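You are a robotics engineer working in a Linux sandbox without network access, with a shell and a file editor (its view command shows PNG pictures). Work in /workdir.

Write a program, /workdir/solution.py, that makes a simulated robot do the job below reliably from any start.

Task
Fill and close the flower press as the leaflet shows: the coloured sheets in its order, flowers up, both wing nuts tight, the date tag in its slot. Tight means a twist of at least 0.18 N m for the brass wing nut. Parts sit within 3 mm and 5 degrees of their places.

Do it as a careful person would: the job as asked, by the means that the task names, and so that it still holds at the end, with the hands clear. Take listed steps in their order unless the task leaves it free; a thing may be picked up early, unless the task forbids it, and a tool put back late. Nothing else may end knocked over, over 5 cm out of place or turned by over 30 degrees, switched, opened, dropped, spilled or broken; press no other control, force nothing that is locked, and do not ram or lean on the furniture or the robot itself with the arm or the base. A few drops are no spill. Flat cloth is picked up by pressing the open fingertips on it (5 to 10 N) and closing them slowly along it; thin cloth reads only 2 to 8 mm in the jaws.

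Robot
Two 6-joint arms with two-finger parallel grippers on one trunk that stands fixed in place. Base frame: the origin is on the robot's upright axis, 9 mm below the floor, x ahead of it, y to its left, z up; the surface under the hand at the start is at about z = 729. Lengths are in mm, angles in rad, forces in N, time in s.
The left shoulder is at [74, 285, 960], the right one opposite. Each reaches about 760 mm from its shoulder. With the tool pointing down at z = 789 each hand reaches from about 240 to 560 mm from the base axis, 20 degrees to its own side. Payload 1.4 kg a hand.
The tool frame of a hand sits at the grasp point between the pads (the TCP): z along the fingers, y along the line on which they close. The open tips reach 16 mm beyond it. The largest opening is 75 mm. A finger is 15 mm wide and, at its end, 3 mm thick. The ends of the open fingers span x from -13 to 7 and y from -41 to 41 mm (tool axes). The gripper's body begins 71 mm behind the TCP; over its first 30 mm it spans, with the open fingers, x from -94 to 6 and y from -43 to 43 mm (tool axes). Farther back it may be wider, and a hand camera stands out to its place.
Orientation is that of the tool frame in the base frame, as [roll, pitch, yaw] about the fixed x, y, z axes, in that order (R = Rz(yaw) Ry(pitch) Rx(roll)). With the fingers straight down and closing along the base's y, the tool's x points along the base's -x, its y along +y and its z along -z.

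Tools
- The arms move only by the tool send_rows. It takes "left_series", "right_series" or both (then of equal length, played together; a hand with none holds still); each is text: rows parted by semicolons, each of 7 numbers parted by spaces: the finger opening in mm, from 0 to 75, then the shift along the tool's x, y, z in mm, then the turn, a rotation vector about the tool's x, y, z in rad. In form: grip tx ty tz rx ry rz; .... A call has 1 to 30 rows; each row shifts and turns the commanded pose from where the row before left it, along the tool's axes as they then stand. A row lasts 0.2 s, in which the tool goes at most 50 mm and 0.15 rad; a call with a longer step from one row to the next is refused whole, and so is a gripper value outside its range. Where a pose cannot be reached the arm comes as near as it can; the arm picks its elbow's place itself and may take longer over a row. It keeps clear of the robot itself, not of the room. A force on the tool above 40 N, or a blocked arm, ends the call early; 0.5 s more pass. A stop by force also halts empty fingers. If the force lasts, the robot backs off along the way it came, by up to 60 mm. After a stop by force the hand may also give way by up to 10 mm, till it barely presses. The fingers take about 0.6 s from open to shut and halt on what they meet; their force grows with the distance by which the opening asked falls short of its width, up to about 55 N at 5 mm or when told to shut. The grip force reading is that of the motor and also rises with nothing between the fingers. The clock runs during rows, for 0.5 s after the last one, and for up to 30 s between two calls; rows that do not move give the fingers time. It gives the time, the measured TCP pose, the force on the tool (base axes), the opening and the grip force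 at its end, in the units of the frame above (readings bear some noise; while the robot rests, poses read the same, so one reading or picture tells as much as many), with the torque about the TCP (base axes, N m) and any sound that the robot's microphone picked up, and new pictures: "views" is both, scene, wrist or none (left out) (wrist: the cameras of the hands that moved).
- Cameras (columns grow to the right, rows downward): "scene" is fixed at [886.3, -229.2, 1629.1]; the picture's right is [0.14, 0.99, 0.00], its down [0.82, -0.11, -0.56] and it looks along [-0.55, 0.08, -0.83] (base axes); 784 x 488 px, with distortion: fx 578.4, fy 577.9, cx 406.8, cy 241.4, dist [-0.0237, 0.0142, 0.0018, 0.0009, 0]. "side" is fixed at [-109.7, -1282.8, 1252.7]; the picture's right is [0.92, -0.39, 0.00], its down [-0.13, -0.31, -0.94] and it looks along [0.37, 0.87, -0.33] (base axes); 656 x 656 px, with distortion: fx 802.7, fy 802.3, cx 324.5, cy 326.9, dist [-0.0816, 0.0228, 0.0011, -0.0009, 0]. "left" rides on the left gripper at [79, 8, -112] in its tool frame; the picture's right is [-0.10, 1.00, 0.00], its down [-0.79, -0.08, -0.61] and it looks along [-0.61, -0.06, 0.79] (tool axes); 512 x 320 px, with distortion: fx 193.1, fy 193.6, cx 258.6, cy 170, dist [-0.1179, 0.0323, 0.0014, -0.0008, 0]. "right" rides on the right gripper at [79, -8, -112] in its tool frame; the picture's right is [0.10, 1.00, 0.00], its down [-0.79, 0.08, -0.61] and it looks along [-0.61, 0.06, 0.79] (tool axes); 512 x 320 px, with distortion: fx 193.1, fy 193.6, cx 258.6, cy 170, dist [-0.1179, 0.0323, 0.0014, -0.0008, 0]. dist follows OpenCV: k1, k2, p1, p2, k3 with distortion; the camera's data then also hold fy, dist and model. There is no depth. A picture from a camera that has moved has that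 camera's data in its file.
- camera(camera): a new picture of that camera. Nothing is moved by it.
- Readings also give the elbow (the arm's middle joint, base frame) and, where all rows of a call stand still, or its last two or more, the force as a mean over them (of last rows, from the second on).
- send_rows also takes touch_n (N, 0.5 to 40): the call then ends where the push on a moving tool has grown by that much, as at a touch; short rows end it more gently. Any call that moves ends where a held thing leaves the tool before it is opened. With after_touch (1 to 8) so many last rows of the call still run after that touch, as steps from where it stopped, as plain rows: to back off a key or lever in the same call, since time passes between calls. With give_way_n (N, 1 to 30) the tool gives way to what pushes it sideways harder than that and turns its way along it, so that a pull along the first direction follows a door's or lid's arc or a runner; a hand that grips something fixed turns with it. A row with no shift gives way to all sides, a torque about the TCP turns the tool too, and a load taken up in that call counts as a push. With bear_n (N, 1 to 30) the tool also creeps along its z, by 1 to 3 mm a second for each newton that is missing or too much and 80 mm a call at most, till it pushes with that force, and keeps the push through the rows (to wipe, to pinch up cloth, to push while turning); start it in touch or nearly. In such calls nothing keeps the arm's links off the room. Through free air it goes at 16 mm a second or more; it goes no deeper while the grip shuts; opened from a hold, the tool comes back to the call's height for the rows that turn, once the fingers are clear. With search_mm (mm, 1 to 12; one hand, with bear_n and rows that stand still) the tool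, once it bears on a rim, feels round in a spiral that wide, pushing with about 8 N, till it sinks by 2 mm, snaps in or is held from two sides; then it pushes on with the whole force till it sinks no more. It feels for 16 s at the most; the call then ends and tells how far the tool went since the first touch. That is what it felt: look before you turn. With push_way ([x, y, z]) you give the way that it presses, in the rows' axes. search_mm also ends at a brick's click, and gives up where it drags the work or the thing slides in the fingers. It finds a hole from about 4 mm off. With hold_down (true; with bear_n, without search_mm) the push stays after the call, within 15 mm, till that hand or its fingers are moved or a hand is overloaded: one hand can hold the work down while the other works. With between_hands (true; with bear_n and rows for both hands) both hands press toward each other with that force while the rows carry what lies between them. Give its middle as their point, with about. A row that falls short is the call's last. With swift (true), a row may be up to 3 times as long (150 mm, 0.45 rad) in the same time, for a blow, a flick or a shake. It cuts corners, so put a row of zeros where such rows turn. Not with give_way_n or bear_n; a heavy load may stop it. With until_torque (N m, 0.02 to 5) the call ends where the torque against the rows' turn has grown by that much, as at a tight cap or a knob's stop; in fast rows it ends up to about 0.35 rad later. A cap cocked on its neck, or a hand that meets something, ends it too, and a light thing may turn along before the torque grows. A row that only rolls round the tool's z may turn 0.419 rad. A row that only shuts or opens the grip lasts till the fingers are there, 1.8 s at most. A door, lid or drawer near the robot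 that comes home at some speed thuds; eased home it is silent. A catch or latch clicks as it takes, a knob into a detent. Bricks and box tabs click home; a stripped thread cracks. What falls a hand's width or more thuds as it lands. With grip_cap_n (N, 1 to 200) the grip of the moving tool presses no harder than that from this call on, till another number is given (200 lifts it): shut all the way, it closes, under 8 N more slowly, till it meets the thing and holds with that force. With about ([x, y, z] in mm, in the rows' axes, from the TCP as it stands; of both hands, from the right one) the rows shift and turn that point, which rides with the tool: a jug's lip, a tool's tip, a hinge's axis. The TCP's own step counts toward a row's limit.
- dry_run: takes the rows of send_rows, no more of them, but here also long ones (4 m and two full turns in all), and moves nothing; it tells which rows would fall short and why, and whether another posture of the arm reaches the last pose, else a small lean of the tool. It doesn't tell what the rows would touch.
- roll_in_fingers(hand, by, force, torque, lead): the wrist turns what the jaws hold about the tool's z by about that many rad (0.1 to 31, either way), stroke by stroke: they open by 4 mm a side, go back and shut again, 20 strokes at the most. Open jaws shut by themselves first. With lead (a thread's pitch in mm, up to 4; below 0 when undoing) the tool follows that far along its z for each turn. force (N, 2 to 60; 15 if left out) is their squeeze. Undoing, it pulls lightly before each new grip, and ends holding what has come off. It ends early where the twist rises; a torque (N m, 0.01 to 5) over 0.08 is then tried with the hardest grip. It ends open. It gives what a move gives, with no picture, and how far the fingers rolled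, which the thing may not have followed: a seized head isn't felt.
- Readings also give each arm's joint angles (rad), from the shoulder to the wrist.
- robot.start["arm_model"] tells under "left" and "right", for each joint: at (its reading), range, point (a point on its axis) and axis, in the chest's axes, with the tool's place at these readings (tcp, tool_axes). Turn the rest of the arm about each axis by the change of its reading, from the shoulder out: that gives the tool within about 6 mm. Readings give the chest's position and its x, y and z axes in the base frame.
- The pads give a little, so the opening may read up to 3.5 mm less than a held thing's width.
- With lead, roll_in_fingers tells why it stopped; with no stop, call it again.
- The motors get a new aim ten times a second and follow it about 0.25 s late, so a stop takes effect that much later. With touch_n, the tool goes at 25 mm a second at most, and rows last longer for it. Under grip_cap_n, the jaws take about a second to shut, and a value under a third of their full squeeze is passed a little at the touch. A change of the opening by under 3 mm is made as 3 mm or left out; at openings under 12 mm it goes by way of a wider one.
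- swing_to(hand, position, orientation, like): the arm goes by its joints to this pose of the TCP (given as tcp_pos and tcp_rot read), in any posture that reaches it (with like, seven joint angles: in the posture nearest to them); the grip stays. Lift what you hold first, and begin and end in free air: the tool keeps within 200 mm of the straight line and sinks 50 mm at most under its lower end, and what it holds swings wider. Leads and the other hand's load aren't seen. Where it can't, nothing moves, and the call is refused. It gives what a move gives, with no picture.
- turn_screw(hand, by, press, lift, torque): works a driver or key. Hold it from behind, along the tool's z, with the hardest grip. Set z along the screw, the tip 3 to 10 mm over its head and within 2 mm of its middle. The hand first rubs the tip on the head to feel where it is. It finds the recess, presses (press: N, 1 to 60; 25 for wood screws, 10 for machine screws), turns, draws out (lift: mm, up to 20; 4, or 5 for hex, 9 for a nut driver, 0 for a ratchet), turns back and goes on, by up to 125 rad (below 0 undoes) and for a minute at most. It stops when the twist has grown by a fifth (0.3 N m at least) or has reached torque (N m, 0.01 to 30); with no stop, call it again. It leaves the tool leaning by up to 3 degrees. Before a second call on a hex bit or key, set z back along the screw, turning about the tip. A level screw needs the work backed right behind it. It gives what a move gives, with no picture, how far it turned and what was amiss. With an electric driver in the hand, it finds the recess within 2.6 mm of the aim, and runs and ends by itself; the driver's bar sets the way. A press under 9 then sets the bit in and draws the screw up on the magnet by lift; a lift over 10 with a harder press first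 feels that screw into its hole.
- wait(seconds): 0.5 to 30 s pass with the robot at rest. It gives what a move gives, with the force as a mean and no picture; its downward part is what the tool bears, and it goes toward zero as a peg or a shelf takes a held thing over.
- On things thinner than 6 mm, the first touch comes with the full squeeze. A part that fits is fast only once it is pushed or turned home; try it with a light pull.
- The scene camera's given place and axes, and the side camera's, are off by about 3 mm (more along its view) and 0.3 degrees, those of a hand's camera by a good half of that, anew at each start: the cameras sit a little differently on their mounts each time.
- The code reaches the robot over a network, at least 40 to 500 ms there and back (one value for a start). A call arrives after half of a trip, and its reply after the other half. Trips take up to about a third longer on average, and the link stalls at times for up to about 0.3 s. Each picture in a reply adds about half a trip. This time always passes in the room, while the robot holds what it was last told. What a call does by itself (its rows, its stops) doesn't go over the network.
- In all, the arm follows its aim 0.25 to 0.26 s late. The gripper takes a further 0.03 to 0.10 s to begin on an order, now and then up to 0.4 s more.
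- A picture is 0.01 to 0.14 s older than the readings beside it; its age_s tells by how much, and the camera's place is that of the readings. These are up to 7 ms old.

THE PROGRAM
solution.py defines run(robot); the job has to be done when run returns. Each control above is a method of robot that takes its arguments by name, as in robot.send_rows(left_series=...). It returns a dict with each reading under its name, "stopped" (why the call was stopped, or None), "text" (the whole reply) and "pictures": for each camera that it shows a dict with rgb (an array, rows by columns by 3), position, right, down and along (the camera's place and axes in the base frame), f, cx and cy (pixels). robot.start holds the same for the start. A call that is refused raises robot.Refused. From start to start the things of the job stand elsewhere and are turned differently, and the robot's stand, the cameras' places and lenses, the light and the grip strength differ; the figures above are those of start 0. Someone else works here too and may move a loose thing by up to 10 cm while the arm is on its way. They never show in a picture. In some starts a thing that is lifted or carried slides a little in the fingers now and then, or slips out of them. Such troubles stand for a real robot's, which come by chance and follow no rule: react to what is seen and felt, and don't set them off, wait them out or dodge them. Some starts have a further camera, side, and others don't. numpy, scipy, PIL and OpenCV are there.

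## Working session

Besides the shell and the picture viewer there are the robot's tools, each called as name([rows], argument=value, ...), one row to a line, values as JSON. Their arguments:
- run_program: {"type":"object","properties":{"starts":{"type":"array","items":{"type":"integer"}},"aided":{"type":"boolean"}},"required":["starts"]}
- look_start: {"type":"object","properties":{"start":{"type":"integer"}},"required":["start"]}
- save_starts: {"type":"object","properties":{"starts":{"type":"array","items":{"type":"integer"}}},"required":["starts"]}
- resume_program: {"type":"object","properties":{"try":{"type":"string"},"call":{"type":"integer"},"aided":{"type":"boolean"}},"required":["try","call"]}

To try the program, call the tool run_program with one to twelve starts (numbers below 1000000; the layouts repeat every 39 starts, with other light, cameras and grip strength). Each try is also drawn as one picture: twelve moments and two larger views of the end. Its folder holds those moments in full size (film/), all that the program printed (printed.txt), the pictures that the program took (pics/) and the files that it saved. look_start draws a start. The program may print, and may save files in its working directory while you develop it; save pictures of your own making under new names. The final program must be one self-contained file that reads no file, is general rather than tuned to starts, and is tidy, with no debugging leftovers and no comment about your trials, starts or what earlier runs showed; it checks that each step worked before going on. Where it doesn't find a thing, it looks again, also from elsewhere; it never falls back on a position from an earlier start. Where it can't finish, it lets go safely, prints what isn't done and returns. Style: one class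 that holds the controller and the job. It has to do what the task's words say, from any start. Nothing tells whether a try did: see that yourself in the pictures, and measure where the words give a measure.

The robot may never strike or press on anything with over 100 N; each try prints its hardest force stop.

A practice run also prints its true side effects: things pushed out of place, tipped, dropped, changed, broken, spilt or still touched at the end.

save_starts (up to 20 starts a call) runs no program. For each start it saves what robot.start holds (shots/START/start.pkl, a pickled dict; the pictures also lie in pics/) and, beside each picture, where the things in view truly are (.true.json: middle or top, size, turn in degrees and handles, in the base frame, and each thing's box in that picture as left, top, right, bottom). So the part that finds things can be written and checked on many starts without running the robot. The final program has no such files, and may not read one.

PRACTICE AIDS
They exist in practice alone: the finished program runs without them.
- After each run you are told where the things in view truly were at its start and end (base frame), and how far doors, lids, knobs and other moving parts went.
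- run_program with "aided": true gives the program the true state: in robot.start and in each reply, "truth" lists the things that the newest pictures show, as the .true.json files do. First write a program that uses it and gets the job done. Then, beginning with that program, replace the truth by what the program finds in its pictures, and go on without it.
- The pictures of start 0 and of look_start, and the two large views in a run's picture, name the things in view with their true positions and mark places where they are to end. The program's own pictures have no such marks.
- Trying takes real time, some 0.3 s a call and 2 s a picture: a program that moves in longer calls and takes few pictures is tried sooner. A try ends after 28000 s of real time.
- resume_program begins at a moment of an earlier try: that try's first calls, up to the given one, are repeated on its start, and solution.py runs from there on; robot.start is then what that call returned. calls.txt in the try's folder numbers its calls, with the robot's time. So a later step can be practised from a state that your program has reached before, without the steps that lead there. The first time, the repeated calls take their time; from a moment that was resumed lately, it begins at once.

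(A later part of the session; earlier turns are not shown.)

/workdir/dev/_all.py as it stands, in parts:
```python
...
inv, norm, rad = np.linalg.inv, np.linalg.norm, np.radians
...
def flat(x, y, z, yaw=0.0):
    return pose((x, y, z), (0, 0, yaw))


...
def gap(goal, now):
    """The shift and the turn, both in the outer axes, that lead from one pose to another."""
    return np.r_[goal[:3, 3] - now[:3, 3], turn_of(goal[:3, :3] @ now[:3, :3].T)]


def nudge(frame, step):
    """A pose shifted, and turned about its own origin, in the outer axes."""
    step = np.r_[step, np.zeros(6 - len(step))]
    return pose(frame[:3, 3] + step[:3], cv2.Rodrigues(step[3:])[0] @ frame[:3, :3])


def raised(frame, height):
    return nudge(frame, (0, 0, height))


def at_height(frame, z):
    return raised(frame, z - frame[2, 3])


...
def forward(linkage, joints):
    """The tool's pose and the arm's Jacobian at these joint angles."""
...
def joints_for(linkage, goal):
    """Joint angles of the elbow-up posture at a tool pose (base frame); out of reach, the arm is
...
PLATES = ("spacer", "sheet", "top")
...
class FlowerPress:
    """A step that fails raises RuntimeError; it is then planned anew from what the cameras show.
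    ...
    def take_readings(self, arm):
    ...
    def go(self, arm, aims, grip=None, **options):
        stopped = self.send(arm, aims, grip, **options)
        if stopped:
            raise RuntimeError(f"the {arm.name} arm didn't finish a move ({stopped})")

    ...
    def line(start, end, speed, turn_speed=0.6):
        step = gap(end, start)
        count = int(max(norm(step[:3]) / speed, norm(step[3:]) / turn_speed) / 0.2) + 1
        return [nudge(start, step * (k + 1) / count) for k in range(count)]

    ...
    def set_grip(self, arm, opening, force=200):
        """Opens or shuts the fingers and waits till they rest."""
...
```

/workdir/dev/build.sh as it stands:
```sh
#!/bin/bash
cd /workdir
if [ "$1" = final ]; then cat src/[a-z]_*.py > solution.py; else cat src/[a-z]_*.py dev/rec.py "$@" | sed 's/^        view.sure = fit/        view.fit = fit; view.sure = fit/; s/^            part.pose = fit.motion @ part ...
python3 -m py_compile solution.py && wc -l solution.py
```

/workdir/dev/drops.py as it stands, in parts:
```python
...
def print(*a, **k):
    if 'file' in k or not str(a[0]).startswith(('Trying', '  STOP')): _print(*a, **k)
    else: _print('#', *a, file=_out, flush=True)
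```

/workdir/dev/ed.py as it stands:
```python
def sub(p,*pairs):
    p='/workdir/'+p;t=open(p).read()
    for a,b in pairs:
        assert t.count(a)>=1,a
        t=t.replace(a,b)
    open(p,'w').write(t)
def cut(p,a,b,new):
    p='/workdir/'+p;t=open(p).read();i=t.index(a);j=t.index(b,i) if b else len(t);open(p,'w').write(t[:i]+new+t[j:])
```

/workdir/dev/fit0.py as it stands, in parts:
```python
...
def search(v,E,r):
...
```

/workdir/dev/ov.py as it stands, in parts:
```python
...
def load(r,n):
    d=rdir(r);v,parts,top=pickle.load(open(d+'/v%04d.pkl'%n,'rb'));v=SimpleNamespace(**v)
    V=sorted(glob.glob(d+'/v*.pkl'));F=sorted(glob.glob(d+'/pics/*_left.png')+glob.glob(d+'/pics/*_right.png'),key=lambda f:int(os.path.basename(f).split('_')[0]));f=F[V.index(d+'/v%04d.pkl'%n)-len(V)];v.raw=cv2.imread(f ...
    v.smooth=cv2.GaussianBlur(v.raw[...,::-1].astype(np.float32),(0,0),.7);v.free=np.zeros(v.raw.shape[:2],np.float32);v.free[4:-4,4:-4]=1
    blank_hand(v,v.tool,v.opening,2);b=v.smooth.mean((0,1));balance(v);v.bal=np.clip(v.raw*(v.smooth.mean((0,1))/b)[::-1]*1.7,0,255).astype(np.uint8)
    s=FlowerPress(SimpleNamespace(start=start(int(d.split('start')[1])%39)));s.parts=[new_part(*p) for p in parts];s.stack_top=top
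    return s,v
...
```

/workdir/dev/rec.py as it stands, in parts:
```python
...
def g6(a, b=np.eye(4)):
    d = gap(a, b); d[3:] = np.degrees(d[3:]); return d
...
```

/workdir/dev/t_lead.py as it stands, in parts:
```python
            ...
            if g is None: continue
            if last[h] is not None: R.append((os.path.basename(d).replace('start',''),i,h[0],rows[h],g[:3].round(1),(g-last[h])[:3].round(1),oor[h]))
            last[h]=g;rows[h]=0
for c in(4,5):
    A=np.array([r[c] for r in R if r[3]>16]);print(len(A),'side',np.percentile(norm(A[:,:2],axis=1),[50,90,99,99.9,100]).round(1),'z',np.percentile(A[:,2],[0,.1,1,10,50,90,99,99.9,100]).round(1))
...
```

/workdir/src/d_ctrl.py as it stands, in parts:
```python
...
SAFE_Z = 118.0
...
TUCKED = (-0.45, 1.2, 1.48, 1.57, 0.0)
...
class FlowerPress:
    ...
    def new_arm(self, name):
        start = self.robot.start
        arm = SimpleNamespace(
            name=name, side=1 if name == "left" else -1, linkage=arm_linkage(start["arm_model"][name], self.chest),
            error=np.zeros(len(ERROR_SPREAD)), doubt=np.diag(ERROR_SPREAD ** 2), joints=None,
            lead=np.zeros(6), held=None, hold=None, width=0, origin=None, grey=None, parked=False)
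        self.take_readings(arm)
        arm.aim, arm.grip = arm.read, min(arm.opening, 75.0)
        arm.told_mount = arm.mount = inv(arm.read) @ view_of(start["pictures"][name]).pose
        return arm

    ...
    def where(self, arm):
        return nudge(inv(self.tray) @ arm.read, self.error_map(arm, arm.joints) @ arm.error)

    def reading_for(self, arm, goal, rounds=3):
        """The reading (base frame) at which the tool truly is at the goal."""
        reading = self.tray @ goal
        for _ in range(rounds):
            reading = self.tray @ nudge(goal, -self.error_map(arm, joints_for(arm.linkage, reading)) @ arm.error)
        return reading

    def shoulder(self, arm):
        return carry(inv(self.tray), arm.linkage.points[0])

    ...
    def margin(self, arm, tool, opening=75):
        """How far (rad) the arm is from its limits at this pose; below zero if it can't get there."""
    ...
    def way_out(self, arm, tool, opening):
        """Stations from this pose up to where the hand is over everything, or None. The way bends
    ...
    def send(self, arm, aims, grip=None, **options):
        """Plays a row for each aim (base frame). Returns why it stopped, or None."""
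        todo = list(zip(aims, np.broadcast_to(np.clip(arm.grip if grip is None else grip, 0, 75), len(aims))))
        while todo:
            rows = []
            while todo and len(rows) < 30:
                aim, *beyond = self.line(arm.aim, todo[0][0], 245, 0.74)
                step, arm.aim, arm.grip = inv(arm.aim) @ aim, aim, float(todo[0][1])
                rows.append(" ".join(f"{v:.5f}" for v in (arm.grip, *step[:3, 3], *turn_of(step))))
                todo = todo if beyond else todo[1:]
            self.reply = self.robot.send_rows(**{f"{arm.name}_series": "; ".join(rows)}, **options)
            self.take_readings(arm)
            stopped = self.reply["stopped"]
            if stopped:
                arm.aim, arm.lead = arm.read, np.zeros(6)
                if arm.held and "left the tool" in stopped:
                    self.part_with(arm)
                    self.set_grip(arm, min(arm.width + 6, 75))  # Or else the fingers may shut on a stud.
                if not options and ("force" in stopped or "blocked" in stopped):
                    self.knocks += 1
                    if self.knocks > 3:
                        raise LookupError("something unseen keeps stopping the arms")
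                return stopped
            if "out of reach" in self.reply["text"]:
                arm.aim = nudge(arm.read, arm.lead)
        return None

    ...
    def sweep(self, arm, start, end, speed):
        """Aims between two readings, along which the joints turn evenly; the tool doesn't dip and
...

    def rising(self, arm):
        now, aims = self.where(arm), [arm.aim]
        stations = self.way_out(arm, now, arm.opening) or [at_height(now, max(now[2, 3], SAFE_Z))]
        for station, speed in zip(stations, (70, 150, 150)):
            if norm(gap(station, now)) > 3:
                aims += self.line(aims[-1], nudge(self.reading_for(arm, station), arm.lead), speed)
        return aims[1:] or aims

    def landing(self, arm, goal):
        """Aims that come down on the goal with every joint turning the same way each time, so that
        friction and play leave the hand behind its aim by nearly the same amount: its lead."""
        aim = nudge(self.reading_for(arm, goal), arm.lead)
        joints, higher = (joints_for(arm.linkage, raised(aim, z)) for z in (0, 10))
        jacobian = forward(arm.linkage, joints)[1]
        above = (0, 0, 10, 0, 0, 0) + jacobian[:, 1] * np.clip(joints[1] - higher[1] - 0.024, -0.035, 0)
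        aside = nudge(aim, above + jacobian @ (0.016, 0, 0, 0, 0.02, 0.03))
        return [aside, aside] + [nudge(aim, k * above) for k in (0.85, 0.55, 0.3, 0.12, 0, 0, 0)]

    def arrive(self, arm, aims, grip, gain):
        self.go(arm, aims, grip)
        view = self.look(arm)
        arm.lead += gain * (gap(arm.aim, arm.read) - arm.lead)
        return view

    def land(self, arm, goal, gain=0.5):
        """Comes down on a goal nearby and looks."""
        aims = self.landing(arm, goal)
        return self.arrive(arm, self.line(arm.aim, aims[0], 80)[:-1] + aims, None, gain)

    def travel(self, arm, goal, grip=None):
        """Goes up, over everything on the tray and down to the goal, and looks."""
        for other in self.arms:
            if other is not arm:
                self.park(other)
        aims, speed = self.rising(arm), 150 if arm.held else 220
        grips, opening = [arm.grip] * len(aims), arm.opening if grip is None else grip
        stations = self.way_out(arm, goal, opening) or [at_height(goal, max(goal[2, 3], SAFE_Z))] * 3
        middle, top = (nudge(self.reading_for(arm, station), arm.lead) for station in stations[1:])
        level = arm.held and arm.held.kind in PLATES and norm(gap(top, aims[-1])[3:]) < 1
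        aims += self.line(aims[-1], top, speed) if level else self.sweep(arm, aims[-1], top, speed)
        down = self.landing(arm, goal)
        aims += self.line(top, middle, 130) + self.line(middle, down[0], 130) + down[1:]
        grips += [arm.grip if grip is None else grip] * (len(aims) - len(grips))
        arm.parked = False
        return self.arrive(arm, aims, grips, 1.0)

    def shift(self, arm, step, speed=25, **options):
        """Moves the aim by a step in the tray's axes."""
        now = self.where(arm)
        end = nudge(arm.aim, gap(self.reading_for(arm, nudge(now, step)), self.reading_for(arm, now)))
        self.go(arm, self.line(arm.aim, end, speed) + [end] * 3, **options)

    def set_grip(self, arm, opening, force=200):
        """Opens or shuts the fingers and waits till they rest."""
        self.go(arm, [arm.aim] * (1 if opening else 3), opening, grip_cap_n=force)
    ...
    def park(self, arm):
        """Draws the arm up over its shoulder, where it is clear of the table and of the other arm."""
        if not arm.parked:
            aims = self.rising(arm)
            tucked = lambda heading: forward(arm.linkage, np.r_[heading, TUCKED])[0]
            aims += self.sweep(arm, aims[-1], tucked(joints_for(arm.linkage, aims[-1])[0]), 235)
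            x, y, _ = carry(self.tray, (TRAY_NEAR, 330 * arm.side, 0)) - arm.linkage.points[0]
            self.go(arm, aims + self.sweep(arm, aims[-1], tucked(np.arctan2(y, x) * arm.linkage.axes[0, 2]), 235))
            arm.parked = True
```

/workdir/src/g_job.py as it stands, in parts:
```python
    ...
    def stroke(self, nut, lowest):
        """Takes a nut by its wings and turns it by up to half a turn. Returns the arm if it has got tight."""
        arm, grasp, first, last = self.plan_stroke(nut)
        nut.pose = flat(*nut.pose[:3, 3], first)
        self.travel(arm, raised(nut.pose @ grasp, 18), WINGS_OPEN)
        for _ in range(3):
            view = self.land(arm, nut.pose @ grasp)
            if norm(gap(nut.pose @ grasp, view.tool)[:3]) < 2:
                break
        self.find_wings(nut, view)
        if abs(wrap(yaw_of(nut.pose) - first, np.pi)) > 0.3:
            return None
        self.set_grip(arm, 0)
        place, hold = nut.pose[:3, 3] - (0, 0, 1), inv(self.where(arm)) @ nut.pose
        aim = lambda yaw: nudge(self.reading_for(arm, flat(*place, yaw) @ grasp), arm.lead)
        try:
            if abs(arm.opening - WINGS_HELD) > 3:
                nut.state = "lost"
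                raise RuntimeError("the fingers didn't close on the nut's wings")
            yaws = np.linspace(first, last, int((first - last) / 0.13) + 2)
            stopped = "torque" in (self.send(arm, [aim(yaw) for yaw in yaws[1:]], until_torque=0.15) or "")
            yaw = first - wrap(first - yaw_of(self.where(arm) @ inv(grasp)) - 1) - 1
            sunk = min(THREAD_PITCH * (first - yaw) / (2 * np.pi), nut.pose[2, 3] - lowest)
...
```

```bash
cd /workdir && cat > solution.py <<'E'
def run(robot):
    s = robot.start
    print([l for l in s["text"].split("\n") if "reach" in l or "short" in l])
    for k in ("left_tcp_pos", "left_joint angles", "right_tcp_pos", "right_joint angles"):
        print(k, s.get(k))
E
cd dev; sed -i "s/;print('OOR'.*//; s/if last\[h\] is not None: R/if last[h] is not None and not oor[h] and norm(last[h][:3])<40: R/; s/g\[:3\].round(1),(g-last\[h\])\[:3\].round(1),oor\[h\]/g[:3].round(1),(g-last[h])[:3].round(1),g[3:].round(3)/; s/^for c in(4,5)/print('rot',np.percentile([norm(r[6]) for r in R],[50,90,99,100]))\nfor c in(4,5)/" t_lead.py; python3 t_lead.py 036 037 038 039 041 | tail -30
```

```text
rot [0.01 0.03 0.06 0.16]
3624 side [ 3.2  7.7 12.8 25.1 32.8] z [-25.9 -13.9  -9.5  -4.7  -1.6   0.7   5.4   8.2   9.9]
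3624 side [ 1.2  3.3 10.3 19.  33. ] z [-19.3 -10.   -7.7  -5.5  -0.5   1.4   4.6  13.5  29.4]
036_213 703 r 24 [4.1 0.3 6.6] [-19.7 -26.5  -4.4] [ 0.   -0.02  0.01]
036_213 696 r 30 [23.9 22.5  3.5] [18.4  8.8 29.4] [ 0.1  -0.1  -0.03]
036_216 726 r 38 [-4.8  3.9  0.2] [19.3 -4.5 -0.8] [ 0.    0.   -0.06]
038_263 714 r 77 [ 5.5  3.2 -0.6] [19.3 -0.9  6.6] [ 0.01 -0.01 -0.03]
039_5032 808 r 113 [-1.8  3.6 -1.7] [ 9.9 16.  12.5] [ 0.01  0.02 -0.03]
038_231 707 r 73 [ 5.1  1.1 -2.8] [17.4  1.4 -5.2] [ 0.    0.   -0.02]
037_222 710 l 103 [-5.4 -3.8 -3.5] [-13.2  -8.7   1.2] [-0.    0.01 -0.04]
037_229 737 r 81 [ 4.6  2.5 -1. ] [15.4  1.7  5. ] [ 0.01 -0.   -0.02]
036_216 686 r 37 [-20.6   7.3   1.6] [-15.2  -1.4   3.5] [-0.01 -0.   -0.06]
039_5031 620 r 74 [ 5.3 -0.3 -1.8] [15.  -1.7 -9.5] [ 0.    0.   -0.01]
039_5038 639 r 73 [ 4.5  2.  -2. ] [13.8 -1.1  2.5] [ 0.    0.   -0.01]
038_271 689 l 105 [-0.1  2.8 -4.2] [10.8  8.4  1.5] [-0.01  0.01 -0.02]
```

resume_program(try="040_start5039", call=773)

```text
start 5039: the program ran to its end; ended at 1872 s after 0 calls; force stops 0; side effects: none; picture: runs/047_start5039/film.png
truly, at the start (base frame, mm): corrugated spacer middle [282.0, 185.0, 737.0], turned -86.0 degrees; daisy blotter sheet middle [495.0, -291.0, 736.0], turned -86.0 degrees; corrugated spacer middle [372.0, 191.0, 737.0], turned -86.0 degrees; violet blotter sheet middle [315.0, -304.0, 736.0], turned -86.0 degrees; corrugated spacer middle [462.0, 198.0, 737.0], turned -86.0 degrees; poppy blotter sheet middle [585.0, -285.0, 736.0], turned -86.0 degrees; corrugated spacer middle [551.0, 204.0, 737.0], turned -86.0 degrees; fern blotter sheet middle [405.0, -297.0, 736.0], turned -86.0 degrees; corrugated spacer middle [506.0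, -45.0, 737.0], turned -86.0 degrees; flower press top middle [588.0, -39.0, 741.0], turned -86.0 degrees; brass washer middle [305.0, -4.0, 735.0], turned -86.0 degrees; brass washer middle [312.0, -113.0, 735.0], turned -86.0 degrees; date tag middle [309.0, -58.0, 750.0], turned -86.0 degrees; brass wing nut middle [455.0, 84.0, 732.0], turned 2.0 degrees; brass wing nut middle [233.0, -135.0, 721.0], turned 52.0 degrees; flower press base middle [421.0, -51.0, 762.0], turned -86.0 degrees
truly, at the end (base frame, mm): corrugated spacer middle [421.0, -50.0, 741.0], turned -87.0 degrees; daisy blotter sheet middle [421.0, -51.0, 744.0], turned -87.0 degrees; corrugated spacer middle [421.0, -49.0, 747.0], turned -86.0 degrees; violet blotter sheet middle [421.0, -51.0, 750.0], turned -87.0 degrees; corrugated spacer middle [421.0, -51.0, 753.0], turned -87.0 degrees; poppy blotter sheet middle [421.0, -49.0, 756.0], turned -86.0 degrees; fern blotter sheet middle [421.0, -51.0, 761.0], turned -86.0 degrees; corrugated spacer middle [421.0, -50.0, 758.0], turned 94.0 degrees; flower press top middle [421.0, -50.0, 772.0], turned -86.0 degrees; brass washer middle [416.0, 28.0, 780.0], turned -79.0 degrees; brass washer middle [426.0, -128.0, 780.0], turned -85.0 degrees; date tag middle [309.0, -58.0, 750.0], turned -86.0 degrees; brass wing nut middle [417.0, 28.0, 789.0], turned -73.0 degrees; brass wing nut middle [426.0, -128.0, 789.0], turned -155.0 degrees; flower press base middle [421.0, -50.0, 762.0], turned -86.0 degrees; flower press project board middle [433.0, -50.0, 728.0], turned -86.0 degrees
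truly, parts that move: badge press lever turns from 0 (shut) to 70 (open) degrees: -0 at the start, -0 to -0 on the way, -0 at the end
[]
left_tcp_pos [409.0, 53.9, 812.4]
left_joint angles [0.607, 0.714, 0.0, 1.513, 0.789, 1.761, 0.899]
right_tcp_pos [246.5, -386.2, 1238.8]
right_joint angles [-0.463, -0.417, 0.0, 1.189, 1.449, 1.527, -0.031]
```

```bash
cd /workdir && cat > /tmp/x.py <<'E'
def experiment(robot):
    s = FlowerPress(robot); a = s.arms[1]
    def rep(l): print(l, g6(a.aim, a.read), a.joints)
    home = a.aim
    def tour():
        for d in ((150, 100, -60), (100, -200, -60), (0, 0, 0)):
            e = nudge(home, d); s.go(a, s.line(a.aim, raised(e, 15), 200) + s.line(raised(e, 15), e, 30) + [e] * 3); rep('  at')
    def swing(T):
        t = s.reply['t']
        s.reply = robot.swing_to(hand='right', position=T[:3, 3].tolist(), orientation=Rotation.from_matrix(T[:3, :3]).as_euler('xyz').tolist(), like=list(s.reply['right_joint angles']))
        s.take_readings(a); a.aim = T; rep('swung %.1f s' % (s.reply['t'] - t)); print(s.reply['stopped'], a.opening, [l for l in s.reply['text'].split('\n') if not l.startswith(('left_', 'right_', 'chest', 't:'))])
    s.set_grip(a, 40)
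    tour()
    swing(a.read); tour()
    a.aim = nudge(a.aim, (3, 3, 0, 0.03, 0, 0.08)); print('spoilt'); tour()
    s.set_grip(a, 0, 7); print(a.opening, s.reply['right_grasp_force'])
    swing(a.read); print(s.reply['right_grasp_force']); tour()
    swing(nudge(a.read, (10, 0, 10, 0, 0, 0.1))); tour()
E
dev/build.sh /tmp/x.py
```

```text
1909 solution.py
```

run_program(starts=[0])

```text
start 0: the program ran to its end; ended at 53 s after 20 calls; force stops 0; side effects: none; picture: runs/048_start0/film.png
truly, at the start (base frame, mm): corrugated spacer middle [305.0, 81.0, 750.0], turned -94.0 degrees; daisy blotter sheet middle [447.0, -422.0, 749.0], turned -94.0 degrees; corrugated spacer middle [395.0, 74.0, 750.0], turned -94.0 degrees; violet blotter sheet middle [268.0, -408.0, 749.0], turned -94.0 degrees; corrugated spacer middle [485.0, 67.0, 750.0], turned -94.0 degrees; poppy blotter sheet middle [537.0, -428.0, 749.0], turned -94.0 degrees; corrugated spacer middle [574.0, 60.0, 750.0], turned -94.0 degrees; fern blotter sheet middle [357.0, -415.0, 749.0], turned -94.0 degrees; corrugated spacer middle [494.0, -179.0, 750.0], turned -94.0 degrees; flower press top middle [575.0, -186.0, 754.0], turned -94.0 degrees; brass washer middle [300.0, -109.0, 748.0], turned -94.0 degrees; brass washer middle [292.0, -219.0, 748.0], turned -94.0 degrees; date tag middle [296.0, -164.0, 763.0], turned -94.0 degrees; brass wing nut middle [338.0, -287.0, 745.0], turned -44.0 degrees; brass wing nut middle [350.0, -165.0, 745.0], turned -20.0 degrees; flower press base middle [409.0, -173.0, 775.0], turned -94.0 degrees
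truly, at the end (base frame, mm): corrugated spacer middle [305.0, 81.0, 750.0], turned -94.0 degrees; daisy blotter sheet middle [447.0, -422.0, 749.0], turned -94.0 degrees; corrugated spacer middle [395.0, 74.0, 750.0], turned -94.0 degrees; violet blotter sheet middle [268.0, -408.0, 749.0], turned -94.0 degrees; corrugated spacer middle [485.0, 67.0, 750.0], turned -94.0 degrees; poppy blotter sheet middle [537.0, -428.0, 749.0], turned -94.0 degrees; corrugated spacer middle [574.0, 60.0, 750.0], turned -94.0 degrees; fern blotter sheet middle [357.0, -415.0, 749.0], turned -94.0 degrees; corrugated spacer middle [494.0, -179.0, 750.0], turned -94.0 degrees; flower press top middle [575.0, -186.0, 754.0], turned -94.0 degrees; brass washer middle [300.0, -109.0, 748.0], turned -94.0 degrees; brass washer middle [292.0, -219.0, 748.0], turned -94.0 degrees; date tag middle [296.0, -164.0, 763.0], turned -94.0 degrees; brass wing nut middle [338.0, -287.0, 745.0], turned -44.0 degrees; brass wing nut middle [350.0, -165.0, 745.0], turned -20.0 degrees; flower press base middle [409.0, -173.0, 775.0], turned -94.0 degrees
  at [ 0.8  -0.5  -2.9  -0.29 -0.   -0.46] [0.32 0.76 1.09 1.28 1.56 0.3 ]
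  at [ 1.1  -0.6  -0.6   0.4  -0.06  0.47] [-0.39  0.58  1.4   1.16  1.57 -0.39]
  at [ 0.5   0.3  -0.2  -0.11 -0.34 -0.4 ] [0.14 0.06 1.85 1.23 1.56 0.13]
swung 0.9 s [ 0.1   0.1   0.    0.   -0.11 -0.  ] [0.14 0.06 1.85 1.23 1.56 0.13]
None 40.0 []
  at [-0.3  -0.2  -2.6  -0.28 -0.29 -0.4 ] [0.32 0.78 1.07 1.29 1.56 0.3 ]
  at [ 1.5  -1.1  -2.3   0.29 -0.29  0.4 ] [-0.39  0.58  1.4   1.17  1.57 -0.39]
  at [ 1.   -0.4  -0.6  -0.11 -0.57 -0.4 ] [0.15 0.07 1.85 1.23 1.56 0.13]
spoilt
  at [-3.   16.    1.1   1.27 -0.21  4.19] [0.28 0.77 1.1  1.28 1.58 0.35]
  at [20.9  10.8  -8.6   2.01 -0.13  5.11] [-0.43  0.52  1.47  1.14  1.59 -0.35]
  at [ 3.7   1.5  -0.3   1.49 -0.5   4.19] [0.15 0.05 1.87 1.23 1.59 0.21]
0.0 0.1
swung 0.9 s [ 0.2  -0.1   0.   -0.12 -0.11 -0.06] [0.14 0.05 1.87 1.23 1.58 0.21]
None 0.0 []
0.0
  at [ 0.1   1.7  -1.9   0.29  0.12 -0.23] [0.32 0.77 1.09 1.28 1.57 0.3 ]
  at [ 2.2   0.3  -2.9   0.46 -0.06  0.47] [-0.39  0.58  1.4   1.16  1.57 -0.39]
  at [ 1.3  -0.8  -0.1   0.   -0.29 -0.46] [0.15 0.06 1.86 1.23 1.56 0.14]
swung 0.8 s [-1.9  -0.9   1.1  -0.18  0.67  1.37] [0.16 0.09 1.78 1.25 1.56 0.07]
None 0.0 []
  at [ 1.7   0.1  -1.3  -0.34 -0.   -0.4 ] [0.32 0.76 1.1  1.27 1.56 0.3 ]
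  at [ 0.9   0.9  -1.3   0.29 -0.06  0.47] [-0.39  0.58  1.4   1.16  1.57 -0.39]
  at [ 0.9  -0.7  -1.2  -0.23 -0.23 -0.4 ] [0.15 0.06 1.85 1.23 1.56 0.13]
calls 20 real 34 s, of it robot 34 s
```

```bash
cd /workdir/dev && cat > /tmp/e.py <<'E'
from ed import *
sub('src/d_ctrl.py',
("origin=None, grey=None, parked=False)", "origin=None, grey=None, parked=False, adrift=False)"),
("""                arm.aim, arm.lead = arm.read, np.zeros(6)
""", """                arm.aim, arm.lead, arm.adrift = arm.read, np.zeros(6), True
"""),
("""                arm.aim = nudge(arm.read, arm.lead)
""", """                arm.aim, arm.adrift = nudge(arm.read, arm.lead), True
"""),
("""    def rising(self, arm):
        now, aims = self.where(arm), [arm.aim]
""", '''    def cruise(self, arm, aims, grip=None):
        """Moves to a pose in free air. Since a stop or a row out of reach, the robot's aim is known
        only roughly, which would spoil a long move; a swing to where the hand is sets it exactly."""
        self.go(arm, aims, grip)
        if arm.adrift and "out of reach" not in self.reply["text"] and self.margin(arm, self.where(arm)) > 0:
            position, orientation, joints = (list(map(float, self.reply[f"{arm.name}_{key}"]))
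                                             for key in ("tcp_pos", "tcp_rot", "joint angles"))
            with suppress(self.robot.Refused):
                self.reply = self.robot.swing_to(hand=arm.name, position=position, orientation=orientation, like=joints)
                arm.aim, arm.lead, arm.adrift = arm.read, np.zeros(6), False
                self.take_readings(arm)

    def rise(self, arm):
        now, aims = self.where(arm), [arm.aim]
'''),
("""        return aims[1:] or aims
""", """        if len(aims) > 1 or arm.adrift:
            self.cruise(arm, aims[1:] or aims)
"""),
("""    def arrive(self, arm, aims, grip, gain):
        self.go(arm, aims, grip)
""", """    def arrive(self, arm, aims, gain):
        self.go(arm, aims)
"""),
("""    def land(self, arm, goal, gain=0.5):""", """    def land(self, arm, goal):"""),
("[:-1] + aims, None, gain)", "[:-1] + aims, 0.5)"),
("""        aims, speed = self.rising(arm), 150 if arm.held else 220
        grips, opening = [arm.grip] * len(aims), arm.opening if grip is None else grip
        stations = self.way_out(arm, goal, opening) or [at_height(goal, max(goal[2, 3], SAFE_Z))] * 3
        middle, top = (nudge(self.reading_for(arm, station), arm.lead) for station in stations[1:])
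        level = arm.held and arm.held.kind in PLATES and norm(gap(top, aims[-1])[3:]) < 1
        aims += self.line(aims[-1], top, speed) if level else self.sweep(arm, aims[-1], top, speed)
        down = self.landing(arm, goal)
        aims += self.line(top, middle, 130) + self.line(middle, down[0], 130) + down[1:]
        grips += [arm.grip if grip is None else grip] * (len(aims) - len(grips))
        arm.parked = False
        return self.arrive(arm, aims, grips, 1.0)
""", """        arm.parked = False
        self.rise(arm)
        speed, opening = 150 if arm.held else 220, arm.opening if grip is None else grip
        stations = self.way_out(arm, goal, opening) or [at_height(goal, max(goal[2, 3], SAFE_Z))] * 3
        top = self.aim_for(arm, stations[2])
        level = arm.held and arm.held.kind in PLATES and norm(gap(top, arm.aim)[3:]) < 1
        self.cruise(arm, self.line(arm.aim, top, speed) if level else self.sweep(arm, arm.aim, top, speed), grip)
        top, middle, down = self.aim_for(arm, stations[2]), self.aim_for(arm, stations[1]), self.landing(arm, goal)
        aims = self.line(arm.aim, top, 130) + self.line(top, middle, 130) + self.line(middle, down[0], 130)
        return self.arrive(arm, aims + down[1:], 1.0)
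"""),
("""            aims = self.rising(arm)
            tucked = lambda heading: forward(arm.linkage, np.r_[heading, TUCKED])[0]
            aims += self.sweep(arm, aims[-1], tucked(joints_for(arm.linkage, aims[-1])[0]), 235)
""", """            self.rise(arm)
            tucked = lambda heading: forward(arm.linkage, np.r_[heading, TUCKED])[0]
            aims = self.sweep(arm, arm.aim, tucked(joints_for(arm.linkage, arm.aim)[0]), 235)
"""),
("""    def shoulder(self, arm):""", """    def aim_for(self, arm, goal):
        return nudge(self.reading_for(arm, goal), arm.lead)

    def shoulder(self, arm):"""),
("self.line(aims[-1], nudge(self.reading_for(arm, station), arm.lead), speed)", "self.line(aims[-1], self.aim_for(arm, station), speed)"),
("        aim = nudge(self.reading_for(arm, goal), arm.lead)\n", "        aim = self.aim_for(arm, goal)\n"),
)
sub('src/g_job.py',
("""        for _ in range(3):
            view = self.land(arm, nut.pose @ grasp)
            if norm(gap(nut.pose @ grasp, view.tool)[:3]) < 2:
                break
""", """        for most in (12, 8, 5):
            view = self.land(arm, nut.pose @ grasp)
            miss = norm(gap(nut.pose @ grasp, view.tool)[:3])
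            if miss < 2:
                break
            if miss > most:
                raise RuntimeError("the fingers don't get down beside the nut")
"""),
("aim = lambda yaw: nudge(self.reading_for(arm, flat(*place, yaw) @ grasp), arm.lead)", "aim = lambda yaw: self.aim_for(arm, flat(*place, yaw) @ grasp)"),
)
E
PYTHONPATH=. python3 /tmp/e.py; cd ..; grep -n "rising\|\.land(.*,.*,.*," src/*.py | head
for f in runs/041_*/dbg.txt runs/03[6-9]_*/dbg.txt; do grep ' look ' $f | python3 -c "
import sys,re,numpy as np
L=sys.stdin.read().split('\n')
for i,l in enumerate(L):
    if not l or int(l.split()[0])<40: continue
    m=re.search(r' n(\d+) ([\d.]+) inn \[(.*?)\]',l)
    if np.linalg.norm(np.array(m[3].split(),float))>9 and int(m[1])>30 and float(m[2])>.65: print('$f'[5:-8],l.split(' o')[0],'||',re.search(r' n\d+ .*?\]',L[i+1])[0] if L[i+1] else '')
"; done
python3 - <<'E'
import glob,pickle,numpy as np,os
# parked postures: largest departure from TUCKED
R=[]
for d in sorted(glob.glob('/workdir/runs/03[6-9]*')+glob.glob('/workdir/runs/041*')):
    L=pickle.load(open(d+'/log.pkl','rb'));prev=None
    for i,(n,k,r) in enumerate(L):
        if n=='send_rows':
            h='left' if 'left_series' in k else 'right'
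            if prev and h!=prev:
                j=np.array(r[prev+'_joint angles']);R.append((abs(j[[1,3,4,5,6]]-(-.45,1.2,1.48,1.57,0)).max().round(3),os.path.basename(d),i,prev,j.round(2).tolist()))
            prev=h
print(len(R),np.percentile([r[0] for r in R],[50,90,99]))
for r in sorted(R)[-5:]:print(*r)
E
```

```text
src/g_job.py:18:            view = self.land(arm, raised(part.pose @ plan.grasp, min(part.high[2] + 9, 18)))
041_start5054 281 t512  look l [166.1 244.8 55.0 89.6 0.0 14.6] n196 0.99 inn [-9.5 -2.1 -1.0] ||  n172 0.99 inn [-4.2 -0.7 0.1]
041_start5056 119 t290  look l [81.7 240.9 55.5 89.6 -0.3 15.4] n282 1.00 inn [-7.9 -6.5 -1.5] ||  n264 0.99 inn [-1.9 -1.7 -0.1]
036_start213 693 t1578  look r [-85.5 -254.8 73.0 1.0 -8.1 1.9] n195 0.78 inn [4.9 -2.9 7.7] ||  n216 0.75 inn [-0.8 -4.1 -1.5]
036_start213 703 t1596  look r [12.4 -88.0 115.2 -32.6 1.1 -7.3] n240 0.74 inn [-19.6 -28.5 -0.2] ||  n103 0.45 inn [-7.7 -6.2 -0.1]
036_start213 715 t1638  look r [61.8 -152.7 104.9 -91.3 -0.5 1.6] n176 0.75 inn [-17.1 -29.3 0.8] ||  n219 0.64 inn [-0.0 -22.2 -1.2]
036_start218 208 t486  look l [165.6 241.4 56.1 89.7 -0.4 14.3] n196 0.99 inn [-9.6 -4.1 1.6] ||  n167 0.99 inn [-1.7 -0.8 0.5]
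037_start220 131 t276  look l [76.6 239.1 52.8 89.7 -0.8 14.3] n277 1.00 inn [-8.1 -4.9 -2.0] ||  n265 0.99 inn [-2.4 -2.3 0.0]
038_start233 166 t352  look l [75.3 29.6 47.9 -90.3 11.6 0.4] n220 0.97 inn [-9.7 -3.3 -1.5] ||  n207 0.96 inn [-8.0 -2.1 -1.8]
039_start5033 270 t650  look l [65.8 74.6 58.8 -91.4 43.5 -0.3] n219 0.88 inn [-2.5 10.1 -1.8] ||  n192 0.84 inn [-0.5 3.0 -0.3]
543 [0.017   0.048   0.20416]
0.207 039_start5032 807 left [0.11, -0.46, 0.0, 1.2, 1.5, 1.78, 0.16]
0.242 038_start271 699 left [0.17, -0.48, 0.0, 1.2, 1.52, 1.81, 0.19]
0.243 039_start5035 676 left [0.11, -0.46, 0.0, 1.18, 1.52, 1.81, 0.18]
0.254 038_start267 685 left [0.3, -0.47, 0.0, 1.19, 1.52, 1.82, 0.2]
0.256 039_start5034 646 left [0.33, -0.46, 0.0, 1.18, 1.52, 1.83, 0.19]
```

```bash
cd /workdir && dev/build.sh dev/hook.py dev/drops.py && awk 'length>120' src/*.py; grep -n "grip=None\|np.broadcast_to" src/*.py
```

```text
1983 solution.py
src/d_ctrl.py:168:    def send(self, arm, aims, grip=None, **options):
src/d_ctrl.py:170:        todo = list(zip(aims, np.broadcast_to(np.clip(arm.grip if grip is None else grip, 0, 75), len(aims))))
src/d_ctrl.py:199:    def go(self, arm, aims, grip=None, **options):
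src/d_ctrl.py:221:    def cruise(self, arm, aims, grip=None):
src/d_ctrl.py:263:    def travel(self, arm, goal, grip=None):
```

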